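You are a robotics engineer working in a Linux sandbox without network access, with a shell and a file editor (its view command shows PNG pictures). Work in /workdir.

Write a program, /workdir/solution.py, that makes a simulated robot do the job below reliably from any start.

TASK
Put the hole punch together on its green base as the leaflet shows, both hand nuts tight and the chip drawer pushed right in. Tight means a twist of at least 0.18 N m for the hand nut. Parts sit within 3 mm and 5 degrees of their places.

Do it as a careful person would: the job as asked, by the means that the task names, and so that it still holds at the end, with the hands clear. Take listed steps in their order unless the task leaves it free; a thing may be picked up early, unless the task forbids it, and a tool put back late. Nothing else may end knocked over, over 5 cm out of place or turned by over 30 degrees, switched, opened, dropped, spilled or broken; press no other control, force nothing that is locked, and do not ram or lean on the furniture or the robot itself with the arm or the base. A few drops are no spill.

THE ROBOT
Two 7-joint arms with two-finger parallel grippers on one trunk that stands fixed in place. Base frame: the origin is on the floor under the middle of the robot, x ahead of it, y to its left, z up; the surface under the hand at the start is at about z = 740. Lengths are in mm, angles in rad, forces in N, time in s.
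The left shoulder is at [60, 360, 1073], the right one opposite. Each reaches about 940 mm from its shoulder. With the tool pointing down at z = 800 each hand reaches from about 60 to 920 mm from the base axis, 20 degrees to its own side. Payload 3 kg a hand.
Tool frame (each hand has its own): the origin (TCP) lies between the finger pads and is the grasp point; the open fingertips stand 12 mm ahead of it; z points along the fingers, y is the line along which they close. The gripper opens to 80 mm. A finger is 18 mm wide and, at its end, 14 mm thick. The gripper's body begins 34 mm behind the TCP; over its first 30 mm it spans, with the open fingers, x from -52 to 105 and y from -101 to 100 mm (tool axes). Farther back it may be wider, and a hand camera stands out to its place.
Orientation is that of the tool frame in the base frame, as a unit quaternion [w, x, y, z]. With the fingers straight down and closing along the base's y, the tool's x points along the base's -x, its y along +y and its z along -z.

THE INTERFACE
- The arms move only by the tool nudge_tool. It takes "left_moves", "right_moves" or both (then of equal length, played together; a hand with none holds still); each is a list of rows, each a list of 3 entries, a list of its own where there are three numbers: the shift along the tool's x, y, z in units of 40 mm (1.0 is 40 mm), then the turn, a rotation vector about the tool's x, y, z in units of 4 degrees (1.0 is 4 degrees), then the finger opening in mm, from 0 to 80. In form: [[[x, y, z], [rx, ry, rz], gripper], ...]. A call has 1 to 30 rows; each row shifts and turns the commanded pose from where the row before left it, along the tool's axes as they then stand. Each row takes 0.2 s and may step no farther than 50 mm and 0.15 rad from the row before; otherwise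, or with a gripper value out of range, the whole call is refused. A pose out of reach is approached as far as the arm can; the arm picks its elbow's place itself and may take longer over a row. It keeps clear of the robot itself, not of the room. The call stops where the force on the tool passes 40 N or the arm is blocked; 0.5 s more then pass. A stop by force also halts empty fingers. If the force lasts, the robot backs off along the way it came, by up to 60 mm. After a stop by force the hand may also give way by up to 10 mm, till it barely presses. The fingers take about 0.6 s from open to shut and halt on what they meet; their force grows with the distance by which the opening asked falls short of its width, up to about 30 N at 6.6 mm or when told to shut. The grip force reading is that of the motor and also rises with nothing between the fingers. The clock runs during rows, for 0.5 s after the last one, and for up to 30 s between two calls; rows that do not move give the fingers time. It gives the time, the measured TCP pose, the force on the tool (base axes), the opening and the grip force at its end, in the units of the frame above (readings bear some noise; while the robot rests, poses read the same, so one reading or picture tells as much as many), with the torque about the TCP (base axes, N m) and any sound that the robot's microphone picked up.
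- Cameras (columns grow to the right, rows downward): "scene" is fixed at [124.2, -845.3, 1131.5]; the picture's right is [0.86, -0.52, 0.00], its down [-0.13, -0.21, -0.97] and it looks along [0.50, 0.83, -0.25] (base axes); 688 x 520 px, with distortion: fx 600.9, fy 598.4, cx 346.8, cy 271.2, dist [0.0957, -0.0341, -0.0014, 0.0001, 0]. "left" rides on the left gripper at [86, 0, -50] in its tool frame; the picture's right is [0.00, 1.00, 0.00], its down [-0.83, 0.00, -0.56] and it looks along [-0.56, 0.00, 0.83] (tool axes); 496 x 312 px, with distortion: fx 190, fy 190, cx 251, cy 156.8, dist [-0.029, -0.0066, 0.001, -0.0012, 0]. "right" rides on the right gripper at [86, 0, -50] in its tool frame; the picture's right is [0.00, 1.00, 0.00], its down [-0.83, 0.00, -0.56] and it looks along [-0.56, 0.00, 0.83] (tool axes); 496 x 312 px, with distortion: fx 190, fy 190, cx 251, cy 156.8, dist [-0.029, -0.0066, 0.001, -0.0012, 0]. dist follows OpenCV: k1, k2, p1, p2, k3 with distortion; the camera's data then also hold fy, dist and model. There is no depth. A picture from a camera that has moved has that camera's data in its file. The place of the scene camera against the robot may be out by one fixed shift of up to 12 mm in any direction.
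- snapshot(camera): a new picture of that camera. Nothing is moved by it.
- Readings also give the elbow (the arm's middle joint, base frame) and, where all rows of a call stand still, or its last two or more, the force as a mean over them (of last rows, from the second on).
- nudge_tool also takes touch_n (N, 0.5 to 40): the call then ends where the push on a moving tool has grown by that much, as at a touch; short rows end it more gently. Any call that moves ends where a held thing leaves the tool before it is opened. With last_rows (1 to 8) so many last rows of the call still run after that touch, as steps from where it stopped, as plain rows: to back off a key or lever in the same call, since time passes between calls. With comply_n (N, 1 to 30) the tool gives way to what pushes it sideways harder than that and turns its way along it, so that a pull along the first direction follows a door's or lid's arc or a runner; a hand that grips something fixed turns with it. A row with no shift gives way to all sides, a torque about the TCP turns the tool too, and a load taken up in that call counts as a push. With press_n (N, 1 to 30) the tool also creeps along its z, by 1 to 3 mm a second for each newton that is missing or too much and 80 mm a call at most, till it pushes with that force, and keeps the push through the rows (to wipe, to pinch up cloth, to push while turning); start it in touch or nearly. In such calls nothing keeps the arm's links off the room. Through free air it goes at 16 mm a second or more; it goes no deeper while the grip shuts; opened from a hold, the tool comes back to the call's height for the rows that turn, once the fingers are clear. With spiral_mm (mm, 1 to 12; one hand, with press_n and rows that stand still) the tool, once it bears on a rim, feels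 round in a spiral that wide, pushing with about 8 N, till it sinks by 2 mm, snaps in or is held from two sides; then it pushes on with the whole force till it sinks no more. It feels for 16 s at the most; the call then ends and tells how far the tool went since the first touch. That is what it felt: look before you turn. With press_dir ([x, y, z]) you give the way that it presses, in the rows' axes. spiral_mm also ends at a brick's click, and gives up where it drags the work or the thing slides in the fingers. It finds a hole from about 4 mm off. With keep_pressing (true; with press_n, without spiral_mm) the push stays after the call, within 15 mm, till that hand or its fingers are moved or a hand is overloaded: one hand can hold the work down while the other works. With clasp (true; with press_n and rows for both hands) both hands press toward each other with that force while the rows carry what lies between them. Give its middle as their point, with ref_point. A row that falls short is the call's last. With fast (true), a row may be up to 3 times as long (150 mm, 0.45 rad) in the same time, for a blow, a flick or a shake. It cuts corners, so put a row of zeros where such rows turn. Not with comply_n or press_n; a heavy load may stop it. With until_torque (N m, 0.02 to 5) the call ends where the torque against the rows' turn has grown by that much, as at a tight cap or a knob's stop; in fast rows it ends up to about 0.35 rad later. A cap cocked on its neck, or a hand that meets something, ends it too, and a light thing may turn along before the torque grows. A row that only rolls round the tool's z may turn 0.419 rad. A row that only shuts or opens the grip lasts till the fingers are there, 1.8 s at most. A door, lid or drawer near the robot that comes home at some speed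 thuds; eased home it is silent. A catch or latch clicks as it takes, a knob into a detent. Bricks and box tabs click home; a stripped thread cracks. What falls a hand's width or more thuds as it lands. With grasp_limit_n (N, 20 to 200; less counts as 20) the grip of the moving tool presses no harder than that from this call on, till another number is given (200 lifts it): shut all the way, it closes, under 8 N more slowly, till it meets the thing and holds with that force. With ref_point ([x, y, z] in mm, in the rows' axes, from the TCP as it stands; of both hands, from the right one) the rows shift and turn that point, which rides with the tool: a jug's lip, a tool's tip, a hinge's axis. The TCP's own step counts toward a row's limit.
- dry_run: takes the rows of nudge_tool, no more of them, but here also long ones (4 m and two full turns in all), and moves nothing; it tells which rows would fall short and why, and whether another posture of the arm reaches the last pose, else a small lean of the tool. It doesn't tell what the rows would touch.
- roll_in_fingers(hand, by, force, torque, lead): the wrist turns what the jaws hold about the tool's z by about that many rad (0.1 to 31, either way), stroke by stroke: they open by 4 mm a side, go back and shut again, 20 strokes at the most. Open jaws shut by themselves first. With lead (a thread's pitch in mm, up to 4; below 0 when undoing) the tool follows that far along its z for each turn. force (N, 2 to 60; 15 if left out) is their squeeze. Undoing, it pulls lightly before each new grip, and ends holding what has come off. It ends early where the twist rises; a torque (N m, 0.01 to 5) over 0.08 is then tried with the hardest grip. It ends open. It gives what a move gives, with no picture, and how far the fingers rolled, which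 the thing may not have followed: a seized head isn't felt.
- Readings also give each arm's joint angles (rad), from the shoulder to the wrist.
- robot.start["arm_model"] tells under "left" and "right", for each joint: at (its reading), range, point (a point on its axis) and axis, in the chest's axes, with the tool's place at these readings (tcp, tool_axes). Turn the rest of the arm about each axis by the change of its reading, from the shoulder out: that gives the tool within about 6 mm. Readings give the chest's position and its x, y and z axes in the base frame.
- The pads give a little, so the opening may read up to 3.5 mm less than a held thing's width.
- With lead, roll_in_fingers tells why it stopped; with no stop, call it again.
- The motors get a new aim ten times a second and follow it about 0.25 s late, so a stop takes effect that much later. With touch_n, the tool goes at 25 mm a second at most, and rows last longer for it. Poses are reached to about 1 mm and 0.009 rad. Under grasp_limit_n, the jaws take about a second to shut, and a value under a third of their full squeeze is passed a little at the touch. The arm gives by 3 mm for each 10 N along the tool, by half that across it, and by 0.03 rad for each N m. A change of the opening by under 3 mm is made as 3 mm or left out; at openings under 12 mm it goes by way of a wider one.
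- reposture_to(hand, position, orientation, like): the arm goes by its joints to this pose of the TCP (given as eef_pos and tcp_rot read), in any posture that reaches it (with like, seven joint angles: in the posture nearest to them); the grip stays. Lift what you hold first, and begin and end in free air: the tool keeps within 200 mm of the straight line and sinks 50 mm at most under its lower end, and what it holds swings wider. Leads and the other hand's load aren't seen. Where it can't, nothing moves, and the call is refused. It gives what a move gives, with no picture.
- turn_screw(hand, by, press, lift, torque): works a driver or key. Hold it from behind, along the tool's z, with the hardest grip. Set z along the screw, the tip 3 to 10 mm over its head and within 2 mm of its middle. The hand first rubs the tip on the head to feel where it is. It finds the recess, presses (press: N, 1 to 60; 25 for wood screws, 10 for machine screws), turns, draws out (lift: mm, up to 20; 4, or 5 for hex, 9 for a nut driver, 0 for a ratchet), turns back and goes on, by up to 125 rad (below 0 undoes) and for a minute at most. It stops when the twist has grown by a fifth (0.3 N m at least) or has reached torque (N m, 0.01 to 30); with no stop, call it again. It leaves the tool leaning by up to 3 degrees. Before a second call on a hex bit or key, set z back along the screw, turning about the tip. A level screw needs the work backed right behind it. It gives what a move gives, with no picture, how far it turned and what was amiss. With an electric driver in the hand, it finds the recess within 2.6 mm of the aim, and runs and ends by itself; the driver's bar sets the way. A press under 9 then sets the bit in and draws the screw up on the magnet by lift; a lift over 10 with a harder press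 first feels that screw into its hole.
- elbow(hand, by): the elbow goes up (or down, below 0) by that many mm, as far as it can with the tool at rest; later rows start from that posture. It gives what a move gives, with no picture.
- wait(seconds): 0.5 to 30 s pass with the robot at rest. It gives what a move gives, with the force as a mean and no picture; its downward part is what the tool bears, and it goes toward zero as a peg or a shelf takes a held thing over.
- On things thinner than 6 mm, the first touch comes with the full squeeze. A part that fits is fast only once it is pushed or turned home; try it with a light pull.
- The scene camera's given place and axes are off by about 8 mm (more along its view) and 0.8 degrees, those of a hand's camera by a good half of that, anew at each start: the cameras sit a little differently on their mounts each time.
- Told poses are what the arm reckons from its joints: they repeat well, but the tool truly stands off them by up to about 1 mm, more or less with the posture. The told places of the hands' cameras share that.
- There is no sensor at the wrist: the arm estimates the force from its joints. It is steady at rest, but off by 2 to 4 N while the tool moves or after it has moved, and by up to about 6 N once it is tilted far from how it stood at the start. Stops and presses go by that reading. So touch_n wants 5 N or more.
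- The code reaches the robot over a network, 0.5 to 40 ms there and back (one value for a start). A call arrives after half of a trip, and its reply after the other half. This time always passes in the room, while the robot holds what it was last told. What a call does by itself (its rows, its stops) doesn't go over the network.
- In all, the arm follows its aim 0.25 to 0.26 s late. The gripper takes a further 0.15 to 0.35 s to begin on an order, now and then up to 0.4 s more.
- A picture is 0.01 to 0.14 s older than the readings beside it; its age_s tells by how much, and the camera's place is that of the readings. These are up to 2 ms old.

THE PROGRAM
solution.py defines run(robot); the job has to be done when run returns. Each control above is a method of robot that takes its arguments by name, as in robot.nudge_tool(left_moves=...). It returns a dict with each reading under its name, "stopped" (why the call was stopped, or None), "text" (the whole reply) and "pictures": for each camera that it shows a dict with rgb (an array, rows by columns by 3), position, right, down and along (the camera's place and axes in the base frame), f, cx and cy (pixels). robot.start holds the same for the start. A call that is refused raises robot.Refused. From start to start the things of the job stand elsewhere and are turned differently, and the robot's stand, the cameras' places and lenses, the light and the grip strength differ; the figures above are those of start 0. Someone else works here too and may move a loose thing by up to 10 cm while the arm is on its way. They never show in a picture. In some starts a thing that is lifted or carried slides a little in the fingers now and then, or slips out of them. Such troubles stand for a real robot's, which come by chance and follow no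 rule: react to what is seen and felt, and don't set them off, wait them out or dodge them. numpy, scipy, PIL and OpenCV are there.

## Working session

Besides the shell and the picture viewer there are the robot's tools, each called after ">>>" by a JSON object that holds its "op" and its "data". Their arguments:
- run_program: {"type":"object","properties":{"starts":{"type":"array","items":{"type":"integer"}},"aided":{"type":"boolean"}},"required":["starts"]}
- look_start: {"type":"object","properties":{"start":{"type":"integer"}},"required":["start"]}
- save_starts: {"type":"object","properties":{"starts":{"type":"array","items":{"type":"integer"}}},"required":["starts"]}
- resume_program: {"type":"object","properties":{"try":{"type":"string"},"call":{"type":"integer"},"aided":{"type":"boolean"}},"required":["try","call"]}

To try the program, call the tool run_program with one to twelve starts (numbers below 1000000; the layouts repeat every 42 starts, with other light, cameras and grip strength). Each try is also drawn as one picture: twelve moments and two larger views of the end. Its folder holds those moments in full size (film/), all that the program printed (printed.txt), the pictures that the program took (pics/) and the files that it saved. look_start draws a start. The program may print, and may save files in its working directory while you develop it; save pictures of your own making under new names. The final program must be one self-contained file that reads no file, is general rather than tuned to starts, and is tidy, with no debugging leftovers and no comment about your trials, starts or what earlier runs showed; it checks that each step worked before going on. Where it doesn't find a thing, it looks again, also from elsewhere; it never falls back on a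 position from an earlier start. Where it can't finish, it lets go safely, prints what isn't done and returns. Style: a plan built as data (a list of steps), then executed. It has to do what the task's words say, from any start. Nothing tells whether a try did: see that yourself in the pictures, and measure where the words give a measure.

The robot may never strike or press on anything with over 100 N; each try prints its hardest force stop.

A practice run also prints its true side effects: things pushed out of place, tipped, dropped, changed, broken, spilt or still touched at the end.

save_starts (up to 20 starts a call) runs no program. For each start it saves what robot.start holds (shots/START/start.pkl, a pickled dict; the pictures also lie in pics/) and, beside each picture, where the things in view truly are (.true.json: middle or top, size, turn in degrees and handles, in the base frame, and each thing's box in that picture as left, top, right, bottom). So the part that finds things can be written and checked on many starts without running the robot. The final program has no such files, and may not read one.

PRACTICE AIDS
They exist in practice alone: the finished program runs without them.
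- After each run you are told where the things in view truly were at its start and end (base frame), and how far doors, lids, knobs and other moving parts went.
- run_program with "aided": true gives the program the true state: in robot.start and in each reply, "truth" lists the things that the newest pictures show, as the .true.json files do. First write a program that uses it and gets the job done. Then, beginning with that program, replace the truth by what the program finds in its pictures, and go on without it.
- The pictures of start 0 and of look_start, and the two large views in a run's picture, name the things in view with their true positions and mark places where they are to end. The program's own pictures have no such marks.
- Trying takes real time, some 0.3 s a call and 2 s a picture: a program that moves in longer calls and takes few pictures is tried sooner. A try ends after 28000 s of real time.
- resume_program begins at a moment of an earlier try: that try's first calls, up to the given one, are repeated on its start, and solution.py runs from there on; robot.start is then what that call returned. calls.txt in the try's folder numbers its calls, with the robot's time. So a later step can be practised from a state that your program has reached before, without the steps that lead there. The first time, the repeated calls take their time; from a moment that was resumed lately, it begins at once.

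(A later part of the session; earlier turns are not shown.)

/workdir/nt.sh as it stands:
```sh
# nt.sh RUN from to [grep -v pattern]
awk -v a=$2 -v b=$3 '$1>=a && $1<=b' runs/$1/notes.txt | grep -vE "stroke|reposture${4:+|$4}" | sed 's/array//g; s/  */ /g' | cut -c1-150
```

```bash
cd /workdir; cat det.out; sh nt.sh 039_start152 0 200 "correction|  off" | head -60; echo; sh nt.sh 039_start151 150 300 "correction|  off" | head -90
```

```text
time 50.10715654350462
board good 43 sup [0.19 0.23 0.27] err [0.74 0.22] false []
die plate good 43 sup [0.31 0.33 0.38] err [0.61 0.23] false []
guide block good 38 sup [0.17 0.24 0.29] err [0.73 1.86] false [] 10(0.42 1mm 14deg) 15(0.36 1mm 13deg) 29(0.30 1mm 12deg) 33(0.24 1mm 13deg) 34(0.32 1mm 17deg)
slat rest good 43 sup [0.23 0.25 0.29] err [0.66 0.26] false []
press bar good 43 sup [0.21 0.23 0.28] err [0.54 0.22] false []
chip drawer good 43 sup [0.41 0.44 0.5 ] err [0.54 0.24] false []
hand nut good 80 sup [0.19 0.22 0.33] err [0.57 0.  ] false [] 2(0.36 1mm 28deg) 25(0.33 0mm 21deg) 33(0.27 2mm 22deg) 36(0.43 1mm 28deg) 38(0.32 1mm 22deg)
spacer good 85 sup [0.16 0.19 0.25] err [0.74 0.  ] false []
spring good 169 sup [0.2  0.37 0.57] err [0.6  0.01] false []
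pin good 167 sup [0.12 0.2  0.32] err [0.77 2.17] false [0.08 0.01] 3(0.08 525mm 63deg) 16(0.01 24mm 84deg)
0 STEP find the base and the parts
34 base [580. 0.1 740. ] -89.98890318467393 0.5322881539952434
34 found board 1 (0,) (([ 580., -215., 754.]), 0.21)
34 found die plate 1 (0, 8) (([573., 218., 751.]), 0.38)
34 found guide block 1 (0, 8) (([486., 267., 783.]), 0.31)
34 found slat rest 1 (0,) (([558., 253., 744.]), 0.26)
34 found press bar 1 (0, 8) (([662., 15., 759.]), 0.22)
34 found chip drawer 1 (0, 8) (([ 603., -365., 748.]), 0.51)
34 found hand nut 2 (0, 8) (([ 793., -271., 748.]), 0.37) (([ 602., -261., 756.]), 0.15)
34 found spacer 2 (0, 8, 16) (([ 514., -261., 758.]), 0.24) (([ 558., -261., 759.]), 0.22)
34 found spring 4 (0, 8) (([727., -47., 753.]), 0.62) (([ 702., -370., 753.]), 0.55) (([ 497., -362., 753.]), 0.53) (([ 400., -165., 753.]), 0.52)
34 found pin 4 (0, 8) (([ 672., -105., 745.]), 0.35) (([ 725., -190., 745.]), 0.36) (([ 430., -241., 745.]), 0.28) (([506., 61., 745.]), 0.23)
34 STEP lay the die plate over the studs
34 MOVE die plate drag left [573.4 218.5 751. ] -> [591.5 177.3 748. ] w 44 56.0 56.0 cost 2 0 0
36 refit die plate 0.48 [573.1 218.8 751. ] [-0.2 0.3 0. ] tilt 0
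38 at grip [0.2 0.3 1. ] 
39 width 44.0 [-0.1 -0.5 1.5]
45 refit die plate 0.48 [590.5 177.9 747. ] [-0.7 0.5 -4.1] tilt 12
45 look_around [590.5 177.9 747. ]
51 refit guide block 0.23 [486.1 267.3 782.8] [ 0.1 -0.2 0.1] tilt 0
51 refit press bar 0.11 [662.2 15.3 759. ] [-0. -0.2 0.1] tilt 0
51 refit pin 0.24 [505.8 60.6 745.3] [-0.7 -0.9 0.1] tilt 84
51 sits die plate 0.00 [580.3 0. 770.6] [ 0.2 -0.1 -0.4] tilt 0
51 found die plate 1 (0, 8) (([591., 177., 747.]), 0.31)
51 look_around [591. 177.3 747.4]
57 refit guide block 0.21 [486.3 267.4 782.7] [ 0.2 0.1 -0.1] tilt 0
57 refit press bar 0.10 [662.2 15.4 758.9] [ 0. 0.1 -0. ] tilt 0
57 refit pin 0.23 [505.8 61.1 745.3] [ 0.1 0.5 -0. ] tilt 84
57 sits die plate 0.00 [580.2 0.2 770.4] [ 0.1 0.1 -0.6] tilt 0
57 found die plate 1 (0, 8) (([591., 177., 748.]), 0.3)
57 found die plate 1 (28, 34, 57)
57 look_for die plate
95 refit chip drawer 0.53 [ 603.8 -364.8 747.9] [ 0.4 0. -0.1] tilt 0
95 refit hand nut 0.35 [ 793.2 -271. 747.9] [ 0.3 -0.2 -0. ] tilt 0
95 refit hand nut 0.16 [ 602. -260.5 755.9] [ 0.1 0.4 -0. ] tilt 0
95 refit spacer 0.26 [ 514. -261. 758.5] [ 0.1 -0.3 0.1] tilt 0
95 refit spacer 0.22 [ 558.3 -260.8 758.4] [ 0.6 0.1 -0.1] tilt 0
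95 refit spring 0.65 [727. -46.6 752.8] [-0.1 0.3 -0. ] tilt 0
95 refit spring 0.57 [ 701.9 -370.2 752.8] [ 0.3 -0.3 -0. ] tilt 0
95 refit spring 0.47 [ 497. -362. 752.8] [0.1 0. 0. ] tilt 0
95 refit spring 0.45 [ 399.3 -165.1 752.9] [-0.2 -0. -0. ] tilt 0
95 refit pin 0.36 [ 672.3 -104.3 745.2] [0.1 0.4 0. ] tilt 84
95 refit pin 0.40 [ 725.6 -189.6 745.2] [ 0.3 0.4 -0.1] tilt 84
95 refit pin 0.30 [ 429.8 -241.1 745.3] [ 0. -0.2 -0. ] tilt 84
95 refit guide block 0.28 [486. 267.4 782.7] [-0.2 -0. -0. ] tilt 0
95 refit press bar 0.23 [662.4 15.7 758.7] [ 0.1 0.3 -0.2] tilt 0
95 refit pin 0.23 [506.4 61.7 745.4] [0.6 0.6 0.1] tilt 84
95 refit die plate 0.34 [591. 178. 747.8] [-0.1 0.8 -0. ] tilt 13
95 sits die plate 0.00 [579.9 -0.1 766.3] [-0.1 -0.2 -4.7] tilt 0
95 found die plate 1 (0, 8)
95 found die plate 1 (28, 34, 57)
95 look_for die plate
97 travel True [349.9 48.1 884.1] [353.2 48.3 886.9]
133 refit chip drawer 0.54 [ 603.7 -364.9 747.9] [-0.1 -0.1 0.1] tilt 0
133 refit hand nut 0.40 [ 792.9 -271.2 748. ] [-0.3 -0.3 0.1] tilt 0
133 refit hand nut 0.18 [ 601.3 -260.5 756. ] [-0.7 -0. 0. ] tilt 0
133 refit spacer 0.30 [ 513.9 -261. 758.5] [-0.1 -0.1 -0. ] tilt 0
133 refit spacer 0.24 [ 558. -261. 758.5] [-0.2 -0.2 0.1] tilt 0
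133 refit spring 0.66 [727. -46.6 752.8] [-0. 0. 0.] tilt 0
133 refit spring 0.62 [ 701.8 -370.2 752.8] [-0. -0. 0.] tilt 0

152 refit hand nut 0.35 [ 729.7 -293.6 752.2] [ 0.2 0. -0.1] tilt 22
152 refit spring 0.44 [ 527.3 -237.2 746. ] [ 0.6 -0.4 0.1] tilt 90
152 sits hand nut 0.00 [642.1 28.6 812.6] [0.1 0.1 0.6] tilt 0
152 sits hand nut 0.00 [ 641.6 -127.3 812.8] [-0.5 0.3 0.8] tilt 0
152 found hand nut 1 (0, 8)
152 found hand nut 1 (28, 34, 57)
152 MOVE hand nut fit right [ 729.7 -293.6 752.2] -> [642. 28.5 804. ] w 30 42.0 42.0 cost 0 0 0
155 refit hand nut 0.26 [ 730.1 -294. 752.7] [ 0.3 -0.4 0.5] tilt 20
157 at grip [-0.4 -0.5 -0.3] 
158 width 28.9 [-2.6 0.7 -0.5]
163 in hand 0.35 [0.2 0.2 0.3] [-0.7 0.1 0.5]
165 in hand 0.34 [0.2 0.3 0.3] [-0.7 0.1 0.5]
166 insert 9.3 of 10.0 [ 0.9 0. -9.3] [-1.7 -0.5 0.2] the force on the tool changed by as much as was asked; the 
169 sits hand nut 0.30 [642.2 28.5 812.5] [0.2 0. 0.5] tilt 1
169 look_for hand nut
203 refit press bar 0.26 [735. -67.5 758.9] [ 0.1 -0.1 0. ] tilt 0
203 refit chip drawer 0.45 [ 636.8 -488.1 747.8] [-0.1 -0.2 -0. ] tilt 0
203 refit spring 0.61 [ 772.6 -194.2 752.8] [-0.1 0. -0. ] tilt 0
203 refit spring 0.45 [ 860.9 -336.3 752.8] [-0. -0. -0.] tilt 0
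203 refit pin 0.34 [674.5 89.8 745.3] [ 0.1 0.2 -0.1] tilt 84
203 refit pin 0.26 [ 782.2 -409.6 745.1] [-0.1 0.2 -0.1] tilt 84
203 refit spring 0.54 [ 441.2 -129.4 752.7] [-0.1 -0.7 -0.2] tilt 0
203 refit pin 0.30 [505.4 -49.7 745.3] [-0.4 -0.3 -0.1] tilt 84
203 refit pin 0.34 [432. 29.7 745.2] [-0. 0.5 -0.1] tilt 84
203 refit spring 0.34 [ 526.7 -236.4 745.8] [-0.6 0.8 -0.1] tilt 90
203 sits hand nut 0.00 [ 641.5 -126.8 813.8] [-0.5 0.7 1.8] tilt 0
203 found hand nut 1 (0, 8) (([804., 342., 762.]), 0.04)
203 found hand nut 1 (28, 34, 57)
203 look_for hand nut
239 refit press bar 0.28 [735. -67.5 758.9] [ 0. -0. -0.] tilt 0
239 refit chip drawer 0.51 [ 636.7 -487.9 747.8] [-0.1 0.2 -0. ] tilt 0
239 refit spring 0.62 [ 772.6 -194.2 752.8] [ 0. -0. -0.] tilt 0
239 refit spring 0.51 [ 860.8 -336.4 752.9] [-0.1 -0.1 0.1] tilt 0
239 refit pin 0.33 [674.6 90.1 745.3] [0.1 0.3 0.1] tilt 84
239 refit pin 0.30 [ 782.1 -409.7 745.2] [-0. -0. 0.1] tilt 84
239 refit spring 0.57 [ 441.1 -129.3 752.7] [-0.1 0.1 0. ] tilt 0
239 refit pin 0.42 [505.9 -49.7 745.4] [0.5 0.1 0.1] tilt 84
239 refit pin 0.37 [431.9 29.8 745.4] [-0.1 0.1 0.1] tilt 84
239 refit spring 0.40 [ 526.7 -236.7 745.9] [-0. -0.4 0.1] tilt 90
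239 sits hand nut 0.00 [ 642.3 -128. 812. ] [ 0.3 -0.4 0. ] tilt 0
239 found hand nut 1 (0, 8) (([636., 473., 748.]), 0.06)
239 found hand nut 1 (28, 34, 57)
239 look_for hand nut
275 refit press bar 0.32 [734.9 -67.5 758.9] [-0.1 0. -0.1] tilt 0
275 refit chip drawer 0.49 [ 637.1 -487.4 747.8] [ 0.4 0.5 -0. ] tilt 0
275 refit spring 0.62 [ 772.5 -194.2 752.9] [-0.1 0.1 0.1] tilt 0
275 refit spring 0.61 [ 861.1 -336.4 752.9] [ 0.2 0. -0. ] tilt 0
275 refit pin 0.34 [674.6 90.2 745.3] [ 0. 0. -0.] tilt 84
275 refit pin 0.39 [ 782.2 -409.6 745.3] [0. 0. 0.2] tilt 84
275 refit spring 0.48 [ 441. -128.9 752.9] [-0.1 0.5 0.2] tilt 0
275 refit pin 0.40 [505.8 -49.7 745.4] [-0. -0. -0.] tilt 84
275 refit pin 0.38 [431.9 29.8 745.4] [-0. 0. 0.] tilt 84
275 refit spring 0.47 [ 526.9 -236.8 746. ] [ 0.2 -0.1 0. ] tilt 90
275 sits hand nut 0.00 [ 643.1 -127.1 810.6] [ 1. 0.4 -1.4] tilt 1
275 found hand nut 1 (0, 8) (([638., 479., 754.]), 0.11)
275 look_around [637.6 479.3 754.4]
281 sits hand nut 0.00 [ 642. -127.5 812. ] [0. 0. 0.] tilt 0
281 found hand nut 1 (0, 8) (([625., 505., 760.]), 0.1)
281 found hand nut 1 (28, 34, 57)
281 look_for hand nut
```

```bash
cd /workdir; wc -l src/*.py; sh nt.sh 039_start151 60 156 "refit|correction|  off" | cut -c1-220 | head -120
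```

```text
   20 src/00_head.py
   60 src/10_geometry.py
  189 src/15_solids.py
   95 src/20_arm.py
  137 src/30_camera.py
   94 src/35_hand.py
  139 src/40_fit.py
  211 src/45_find.py
   71 src/50_room.py
  239 src/55_plan.py
  153 src/60_steps.py
  209 src/70_motion.py
  314 src/80_job.py
 1931 total
61 in hand 0.58 [ 0.1 -0. 0.2] [ 0.1 0.1 -0. ]
63 insert 35.3 of 35.8 [ 0.5 0.6 -35.3] [1.1 3.8 0.1] 
66 sits spacer 0.45 [642.1 28.2 776.7] [ 0.1 -0.3 0.2] tilt 1
66 MOVE spacer fit right [ 564.1 -310.7 758.5] -> [ 642. -127.5 774. ] w 20 32.0 32.0 cost 0 1 0
72 at grip [ 0.1 -0.6 0.5] 
73 width 17.9 [-1.7 -1.1 -0.4]
78 in hand 0.52 [ 0.1 -0.1 0.2] [ 0.1 0. -0. ]
80 in hand 0.53 [ 0.1 -0.1 0.2] [ 0.1 0.1 -0. ]
81 insert 19.4 of 35.8 [ 1.1 0.1 -19.4] [ 1.4 0.5 -0.6] the force on the tool changed by as much as was asked; the 
83 in hand 0.52 [0.2 0. 0.3] [ 0.2 0.1 -0.1]
85 in hand 0.50 [ 0.1 -0.1 0.2] [-0. 0.1 0. ]
86 insert 35.3 of 35.8 [ 0.5 0.7 -35.3] [ 2.2 2.1 -0.8] 
89 sits spacer 0.52 [ 641.9 -127.6 776.3] [-0.2 -0. -0.2] tilt 0
89 STEP move parts away that the punch would shut in
89 MOVE pin fit right [478. -64.4 745.3] -> [526.3 -37.3 742.7] w 14 26.0 26.0 cost 0 0 0
93 at grip [-0.5 0.4 0.6] 
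94 width 12.5 [-2. 0.1 0.3]
100 MOVE pin fit left [505.8 22.5 745.3] -> [451.2 13.2 742.7] w 14 26.0 26.0 cost 0 0 0
107 look_around [505.8 22.5 745.3]
111 found pin 1 (0, 8) (([507., 17., 745.]), 0.29)
111 MOVE pin fit left [506.7 16.6 745.3] -> [451.2 13.2 742.7] w 14 26.0 26.0 cost 0 0 0
115 at grip [-0.2 0.4 0.2] 
116 width 12.9 [0. 0.4 0.2]
122 STEP set the guide block on the spacers
122 MOVE guide block fit left [724.2 245.1 778.9] -> [630. -49.5 779. ] w 44 56.0 56.0 cost 0 0 0
126 at grip [0.6 0.2 0.6] 
127 width 44.1 [-1.3 0.6 3.9]
130 in hand 0.53 [-0.2 -0.1 0.2] [ 0.3 0.3 -0.2]
132 in hand 0.52 [-0.2 -0.1 0.2] [ 0.4 0.3 -0.2]
133 insert 34.7 of 35.0 [ 0.3 -0.5 -34.7] [-1.8 0. -3.1] 
136 sits guide block 0.33 [629.3 -50. 813.9] [-0.8 -0.5 -0.1] tilt 1
136 STEP start a hand nut on each stud
136 MOVE hand nut fit right [ 567.9 -358. 747.9] -> [642. 28.5 804. ] w 30 42.0 42.0 cost 0 0 0
137 travel True [ 379.5 481.1 1077.2] [ 380. 480. 1080.]
141 at grip [ 0.4 0.2 -0.5] 
142 width 29.3 [ 0.7 -0.1 1.3]
145 SOUND heard: thud
145 LOST hand nut [ 534.4 -287.7 1000.7] 0.0 stopped (right hand): the held thing left the tool; the commanded pose is now th
145 travel None stopped (right hand): the held thing left the tool; the commanded pose is now the measured one [ 534.4 -287.7 1000.7] [642.2 28.6 831.
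146 SOUND heard: thud, thud
146 look_around [ 534.6 -287.9 1042.5]
152 sits hand nut 0.00 [642.1 28.6 812.6] [0.1 0.1 0.6] tilt 0
152 sits hand nut 0.00 [ 641.6 -127.3 812.8] [-0.5 0.3 0.8] tilt 0
152 found hand nut 1 (0, 8)
152 found hand nut 1 (28, 34, 57)
152 MOVE hand nut fit right [ 729.7 -293.6 752.2] -> [642. 28.5 804. ] w 30 42.0 42.0 cost 0 0 0
```

```bash
cd /workdir; cat src/00_head.py src/10_geometry.py src/15_solids.py src/20_arm.py
```

```text
"""Puts the four-hole punch together on its green base, in the order of the leaflet.

Lengths are in mm and angles in degrees unless named otherwise. A pose is a 4 x 4 matrix.
The frame of a part has z up as the part sits in the punch, x along the row of pins and y
toward the back of the punch.
"""
import copy
import functools
import itertools
from dataclasses import dataclass

import cv2
import numpy as np
from scipy import ndimage, signal
from scipy.spatial.transform import Rotation

X, Y, Z = np.eye(3)
SIDES = ("left", "right")
TABLE = 740.0
MARGINS = (1, 2.3, 3.7, 5.5, 14)


# ---------------------------------------------------------------- poses

def shift(x=0.0, y=0.0, z=0.0):
    pose = np.eye(4)
    pose[:3, 3] = x, y, z
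    return pose


def spin(axis, degrees=1.0):
    """The rotation by the vector axis * degrees."""
    pose = np.eye(4)
    pose[:3, :3] = cv2.Rodrigues(np.radians(np.asarray(axis, float) * degrees))[0]
    return pose


def placed(pose, position):
    return np.c_[pose[:, :3], [*position, 1.0]]


def inverse(pose):
    return np.linalg.inv(pose)


def apply(pose, points):
    return np.asarray(points) @ pose[:3, :3].T + pose[:3, 3]


def unit(vectors):
    return vectors / np.maximum(np.linalg.norm(vectors, axis=-1, keepdims=True), 1e-9)


def turn_vector(pose):
    return Rotation.from_matrix(pose[..., :3, :3]).as_rotvec(degrees=True)


def angle_between(a, b):
    return np.degrees(np.arccos(np.clip(unit(a) @ unit(b), -1, 1)))


def distance(a, b):
    return np.linalg.norm(a[:3, 3] - b[:3, 3])


def bearing(vector):
    return np.degrees(np.arctan2(vector[1], vector[0]))


def wrapped(degrees):
    return (degrees + 180) % 360 - 180


def swing(start, end):
    """The shortest rotation that takes one direction to another."""
    axis = np.cross(start, end)
    return spin(unit(axis) if np.linalg.norm(axis) > 1e-9 else X, angle_between(start, end))


DOWN = spin(Y, 180)


# ---------------------------------------------------------------- shapes

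@dataclass
class Solid:
    """A box or an upright cylinder in the frame of its part. A hole has only its top rim seen."""
    pose: np.ndarray
    half: np.ndarray
    round: bool
    colour: str

    def corners(self):
        return self.filling(self.half.min() if self.round else 1e4)

    def edges(self, pitch):
        """Rows of: a point on an edge, the edge's direction and the normals of its two faces."""
        sides = 24 if self.round else 4
        turns = (np.arange(sides + 1) + 0.5) * 2 * np.pi / sides
        ring = np.c_[np.cos(turns), np.sin(turns), 0 * turns]
        corners = (ring * 1.005 if self.round else np.sign(ring)) * self.half
        normals = unit(np.cross(np.diff(corners, axis=0), Z))
        top, rows = Z * self.half, []
        for i, normal in enumerate(normals):
            for a, b, other in ((corners[i] + top, corners[i + 1] + top, Z),
                                (corners[i] - top, corners[i + 1] - top, -Z),
                                (corners[i] - top, corners[i] + top, normals[i - 1])):
                count = max(1, int(np.linalg.norm(b - a) / pitch))
                rows += [(a + (b - a) * (k + 1) / (count + 1), unit(b - a), normal, other) for k in range(count)]
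        rows = np.array(rows) @ self.pose[:3, :3].T
        rows[:, 0] += self.pose[:3, 3]
        return rows

    def filling(self, pitch):
        """Points that fill the solid up to its faces."""
        grid = np.stack(np.meshgrid(*[np.linspace(-1, 1, 2 + int(2 * h / pitch)) for h in self.half]), -1).reshape(-1, 3)
        if self.round:
            grid[:, :2] *= np.abs(grid[:, :2]).max(axis=1, keepdims=True) / np.hypot(*grid[:, :2].T)[:, None].clip(1e-9)
        return apply(self.pose, grid * self.half)


def box(x, y, z, colour=""):
    return Solid(shift(*np.mean([x, y, z], axis=1)), np.ptp([x, y, z], axis=1) / 2, False, colour)


def rod(x, y, diameter, z, colour=""):
    return Solid(shift(x, y, np.mean(z)), np.array([diameter, diameter, np.ptp(z)]) / 2, True, colour)


class Solids:
    """Solids put in their places, for questions about many points at once."""

    def __init__(self, groups):
        pairs = [(pose, solid) for pose, solids in groups for solid in solids]
        self.frames = inverse(np.reshape([pose @ solid.pose for pose, solid in pairs], (-1, 4, 4)))
        self.half = np.reshape([solid.half for _, solid in pairs], (-1, 1, 3))
        self.round = np.array([solid.round for _, solid in pairs], bool)

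    def local(self, points):
        return points @ self.frames[:, :3, :3].transpose(0, 2, 1) + self.frames[:, None, :3, 3]

    def crossed(self, starts, ends):
        return self.entries(starts, ends) < 1

    def entries(self, starts, ends):
        """For each line from a start to its end: the share of the way up to the first solid, or 1."""
        origin = self.local(starts) / self.half
        way = self.local(np.atleast_2d(ends)) / self.half - origin + 1e-9
        first, second = (-1 - origin) / way, (1 - origin) / way
        near, far = np.minimum(first, second).max(axis=2), np.maximum(first, second).min(axis=2)
        origin, way = origin[self.round, :, :2], way[self.round, :, :2]
        a, b, c = (way * way).sum(2), (way * origin).sum(2), (origin * origin).sum(2) - 1
        root = np.sqrt(np.maximum(b * b - a * c, 0))
        near[self.round] = np.maximum(near[self.round], (-b - root) / a)
        far[self.round] = np.minimum(far[self.round], (-b + root) / a)
        return np.where((near < far) & (far > 0), near, 1).min(axis=0, initial=1)

    def gaps(self, points):
        """The distance of each point from the nearest solid, below 0 inside it."""
        local = np.abs(self.local(points))
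        local[self.round, :, 0] = np.hypot(local[self.round, :, 0], local[self.round, :, 1])
        local[self.round, :, 1] = 0
        beyond = local - self.half
        gaps = np.linalg.norm(np.maximum(beyond, 0), axis=2) + np.minimum(beyond.max(axis=2), 0)
        return gaps.min(axis=0, initial=1e3)


class Kind:
    """The shape of one sort of thing."""

    def __init__(self, name, solids, holes=(), pitch=4.0, lies=(0,), lifts=(0, 8), lookalikes=(), fringe=0.0, headroom=0.0,
                 plainness=1.0):
        """lies: the tilts about x in which it may rest; lifts: the heights of what it may rest on;
        lookalikes: turns in its frame that hardly change its look from above; fringe: how much larger it is than it looks;
        headroom: how far the hands keep above it; plainness: how much more plainly than other things it shows."""
        self.lookalikes, self.fringe, self.headroom, self.plainness = lookalikes, fringe, headroom, plainness
        self.name, self.solids, self.holes, self.lies, self.lifts = name, solids, holes, lies, lifts
        self.round = all(solid.round and not solid.pose[:2, 3].any() for solid in solids)
        self.colour = solids[0].colour
        self.points = np.concatenate([solid.filling(pitch) for solid in solids])
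        cores = [apply(solid.pose, apply(inverse(solid.pose), solid.filling(pitch)) * (1 - 1.2 / solid.half).clip(0.3))
                 for solid in solids if solid.colour == self.colour]
        self.core = np.random.default_rng(0).permutation(np.concatenate(cores))[:120]
        self.middle = (self.points.min(axis=0) + self.points.max(axis=0)) / 2
        self.radius = np.linalg.norm(self.points - self.middle, axis=1).max()
        rims = [hole.edges(pitch) for hole in holes]
        rims = [rim[rim[:, 3, 2] > 0.5] * [[1], [1], [-1], [1]] for rim in rims]
        edges = [solid.edges(pitch) for solid in solids] + rims
        self.edges = np.concatenate(edges)
        self.edge_colours = np.repeat([solid.colour for solid in (*solids, *holes)], [len(e) for e in edges])
        self.rim = np.arange(len(self.edges)) >= len(self.edges) - sum(map(len, rims))

    def keep_edges(self, chosen):
        self.edges, self.edge_colours, self.rim = self.edges[chosen], self.edge_colours[chosen], self.rim[chosen]


@dataclass(eq=False)
class Thing:
    kind: Kind
    pose: np.ndarray
    support: float = 0.0

    @property
    def middle(self):
        return apply(self.pose, self.kind.middle)

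    @property
    def tilt(self):
        return angle_between(self.pose[:3, 2], Z)

    def tops(self):
        """The corner of the thing's footprint, and its height over the table for every square millimetre and margin."""
        points = apply(self.pose, self.kind.points)
        low, high = points.min(axis=0).astype(int) - MARGINS[-1] - 1, points.max(axis=0).astype(int) + MARGINS[-1] + 3
        above = np.mgrid[low[0]:high[0], low[1]:high[1], high[2]:high[2] + 1].reshape(3, -1).T
        depth = high[2] - TABLE
        heights = depth * (1 - solids_of([self]).entries(above, above - depth * Z))
        heights = (heights + self.kind.headroom * (heights > 0)).reshape(high[:2] - low[:2]).astype(np.float32)
        radii = np.hypot(*np.mgrid[-MARGINS[-1]:MARGINS[-1] + 1, -MARGINS[-1]:MARGINS[-1] + 1])
        return low[:2], np.dstack([cv2.dilate(heights, np.uint8(radii <= margin)) for margin in MARGINS])


def solids_of(things):
    return Solids([(thing.pose, thing.kind.solids) for thing in things])


def tipped(degrees, height):
    """Turns to four sides about a point on the part's axis."""
    return [shift(z=height) @ spin(axis, degrees) @ shift(z=-height) for axis in (X, -X, Y, -Y)]


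REVERSED = [spin(Z, 180)]
ROW = [(x, -10) for x in (-48, -16, 16, 48)]
STUDS = [(-78, 12), (78, 12)]
POSTS = [(-32, 12), (32, 12)]

BASE = Kind("base", [box((-107.8, 107.8), (-44.8, 44.8), (0.4, 28), "green"),
                     *[rod(x, y, 8, (28, 70), "steel") for x, y in STUDS]],
            [rod(x, y, 8, (20, 28), "green") for x, y in ROW], pitch=5, lifts=(0,), lookalikes=REVERSED)
DIE = Kind("die plate", [box((-90, 90), (-22, 22), (0, 6), "slate")],
           [*[rod(x, y, 6.4, (0, 6), "slate") for x, y in ROW], *[rod(x, y, 8.6, (0, 6), "slate") for x, y in STUDS]],
           lookalikes=REVERSED)
SPACER = Kind("spacer", [rod(0, 0, 20, (0, 5), "yellow")], [rod(0, 0, 8.6, (0, 5), "yellow")],
              pitch=2.5, lifts=(0, 8, 16))
GUIDE = Kind("guide block", [box((-90, 90), (-22, 22), (0, 18), "steel"),
                             *[rod(x, y, 8, (18, 70), "steel") for x, y in POSTS]],
             [*[rod(x, y, 12.8, (14, 18), "steel") for x, y in ROW],
              *[rod(x, y, 8.6, (0, 18), "steel") for x, y in STUDS]], lookalikes=REVERSED)
NUT = Kind("hand nut", [rod(0, 0, 28, (0, 16), "black")], [rod(0, 0, 8, (0, 16), "black")],
           pitch=3, lies=(0, 90), lookalikes=tipped(22, 8))
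SPRING = Kind("spring", [rod(0, 0, 11.3, (0.6, 25.4), "yellow")], pitch=2.5, lies=(0, 90), fringe=0.5, headroom=3.5, plainness=1.6)
PIN = Kind("pin", [rod(0, 0, 13.5, (40.4, 48.7), "steel"), rod(0, 0, 5.7, (1.6, 40.4), "steel"),
                   rod(0, 0, 4.4, (0.6, 1.6), "steel")],
           pitch=2.5, lies=(84, 0, 180), lookalikes=tipped(12, 44.5), fringe=0.2, headroom=2)
BAR = Kind("press bar", [box((-62, 62), (-11, 11), (0, 12), "red"),
                         *[box((x - 10, x + 10), (11, 31), (0, 12), "red") for x, _ in POSTS],
                         rod(0, 0, 15, (12, 23), "black"), rod(0, 0, 35, (23, 38), "black")],
           [rod(x, 22, 8.6, (0, 12), "red") for x, _ in POSTS])
DRAWER = Kind("chip drawer", [box((-63, 63), (-20, 47), (0, 16), "blue"), box((-12, 12), (-46, -20), (0, 16), "blue")])
BOARD = Kind("board", [box((-88, 88), (-68, 68), (0, 8), "wood"), box((-82, 82), (34, 58), (8, 28), "wood"),
                       *[rod(x, 0, 6, (8, 20), "steel") for x in (-66, -22, 22, 66)],
                       *[rod(x, -46, 12, (8, 16), "wood") for x in (-66, -22)]],
             [rod(x, 46, 7, (8, 28), "wood") for x in (-66, -22, 22, 66)], pitch=5, lifts=(0,), lookalikes=REVERSED)
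REST = Kind("slat rest", [*[box((-51, 51), (y - 6, y + 6), (0, 4), "wood") for y in (-62, 62)],
                          *[box((x - 5, x + 5), (-68, 68), (0, 8), "wood") for x in (-56, 56)]], pitch=5, lifts=(0,))
PADS = Kind("pads", [box((-9.47, 9.47), (y, y + 7.74), (-4.74, 9.33), "black") for y in (-48.74, 41)], pitch=0.4)
PADS.keep_edges(np.abs(PADS.edges[:, 0, 1]) > 42.5)


# ---------------------------------------------------------------- arms

class Kinematics:
    """Forward and inverse kinematics of one arm, for many postures at once."""

    def __init__(self, model, chest):
        self.rest = np.array(model["at"])
        self.low, self.high = np.array(model["range"]).T
        self.points = apply(chest, model["point"])
        self.axes = unit(np.array(model["axis"]) @ chest[:3, :3].T)
        self.skews = np.array([np.cross(np.eye(3), axis) for axis in self.axes])
        self.tool = chest @ pose_of(model["tcp"], model["tool_axes"])
        self.shoulder = self.points[0]

    def forward(self, joints):
        """The tool's poses, and a point on and the direction of each joint's axis."""
        angles = (joints - self.rest)[..., None, None]
        turns = np.eye(3) + np.sin(angles) * self.skews + (1 - np.cos(angles)) * (self.skews @ self.skews)
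        links = np.tile(np.eye(4), (len(joints), 7, 1, 1))
        links[..., :3, :3] = turns
        links[..., :3, 3] = self.points - (turns @ self.points[..., None])[..., 0]
        for i in range(1, 7):
            links[:, i] = links[:, i - 1] @ links[:, i]
        rotations = links[..., :3, :3]
        points = (rotations @ self.points[..., None])[..., 0] + links[..., :3, 3]
        return links[:, 6] @ self.tool, points, (rotations @ self.axes[..., None])[..., 0]

    def converge(self, targets, joints, steps, upright=0.0):
        """Damped least squares; 'upright' draws the elbow into the arm's vertical plane."""
        for step in range(steps + 1):
            tools, points, axes = self.forward(joints)
            offset = (targets[:, :3, 3] - tools[:, :3, 3]) / 400
            twist = np.radians(turn_vector(targets[:, :3, :3] @ tools[:, :3, :3].transpose(0, 2, 1)))
            error = np.c_[offset, twist]
            if step == steps:
                break
            jacobian = np.concatenate([np.cross(axes, tools[:, None, :3, 3] - points) / 400, axes], axis=2)
            solver = jacobian @ np.linalg.inv(jacobian.transpose(0, 2, 1) @ jacobian + 4e-4 * np.eye(6))
            change = (solver @ error[..., None])[..., 0]
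            if upright and step < steps - 6:
                pull = -upright * joints * [0, 0, 1, 0, 0.5, 0, 0]
                change += pull - (solver @ (pull[:, None] @ jacobian).transpose(0, 2, 1))[..., 0]
            change /= np.maximum(1, np.abs(change).max(axis=1, keepdims=True) / 0.4)
            joints = np.clip(joints + change, self.low, self.high)
        return joints, np.linalg.norm(error, axis=1) < 0.003

    def postures(self, targets):
        """Elbow-up postures for these poses, and how much room each leaves at the joints."""
        seeds = np.tile(self.rest, (len(targets), 1))
        sweep = [bearing(t[:3, 3] - self.shoulder) - bearing(self.tool[:3, 3] - self.shoulder) for t in targets]
        roll = [heading(t) - heading(self.tool) - s for t, s in zip(targets, sweep)]
        seeds[:, 0] += np.radians(sweep) * np.sign(self.axes[0, 2])
        seeds[:, 6] += np.radians(roll) * np.sign(self.axes[6, 2])
        middle = (self.low[6] + self.high[6]) / 2
        seeds[:, 6] = middle + np.radians(wrapped(np.degrees(seeds[:, 6] - middle)))
        joints, reached = self.converge(targets, np.clip(seeds, self.low, self.high), 24, upright=0.3)
        return joints, np.where(reached, self.room(joints), -1.0)

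    def room(self, joints):
        """The least angle in rad to a joint's end or to the stretched elbow."""
        ends = np.minimum(joints - self.low, self.high - joints).min(axis=1)
        return np.minimum(ends, joints[:, 3] - 0.55)

    def track(self, joints, path):
        """The postures that the arm passes along a path, or None where it would fall short."""
        passed = [np.array([joints])]
        for pose in path:
            joints, reached = self.converge(pose[None], passed[-1], 4)
            if not reached[0]:
                return None
            passed.append(joints)
        return np.concatenate(passed[1:])


def pose_of(position, axes):
    pose = shift(*position)
    pose[:3, :3] = Rotation.from_matrix(np.transpose(axes)).as_matrix()
    return pose


def heading(tool):
    """The tool's turn about the vertical, counted from DOWN, with its lean taken out."""
    return bearing((swing(tool[:3, 2], -Z) @ tool)[:3, 0] * -1)


def interpolate(start, end, stride, winding=0):
    """Poses on the straight way from start to end; winding adds whole turns about the vertical."""
    leans = [turn_vector(swing(-Z, pose[:3, 2])) for pose in (start, end)]
    roll = wrapped(heading(end) - heading(start)) + 360 * winding
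    turning = np.hypot(roll, np.linalg.norm(leans[1] - leans[0]))
    count = int(max(1, np.ceil(distance(start, end) / stride), np.ceil(turning / 7.0)))
    return [placed(spin(leans[0] + t * (leans[1] - leans[0])) @ spin(Z, heading(start) + t * roll) @ DOWN,
                   start[:3, 3] + t * (end[:3, 3] - start[:3, 3])) for t in np.arange(1, count + 1) / count]
```

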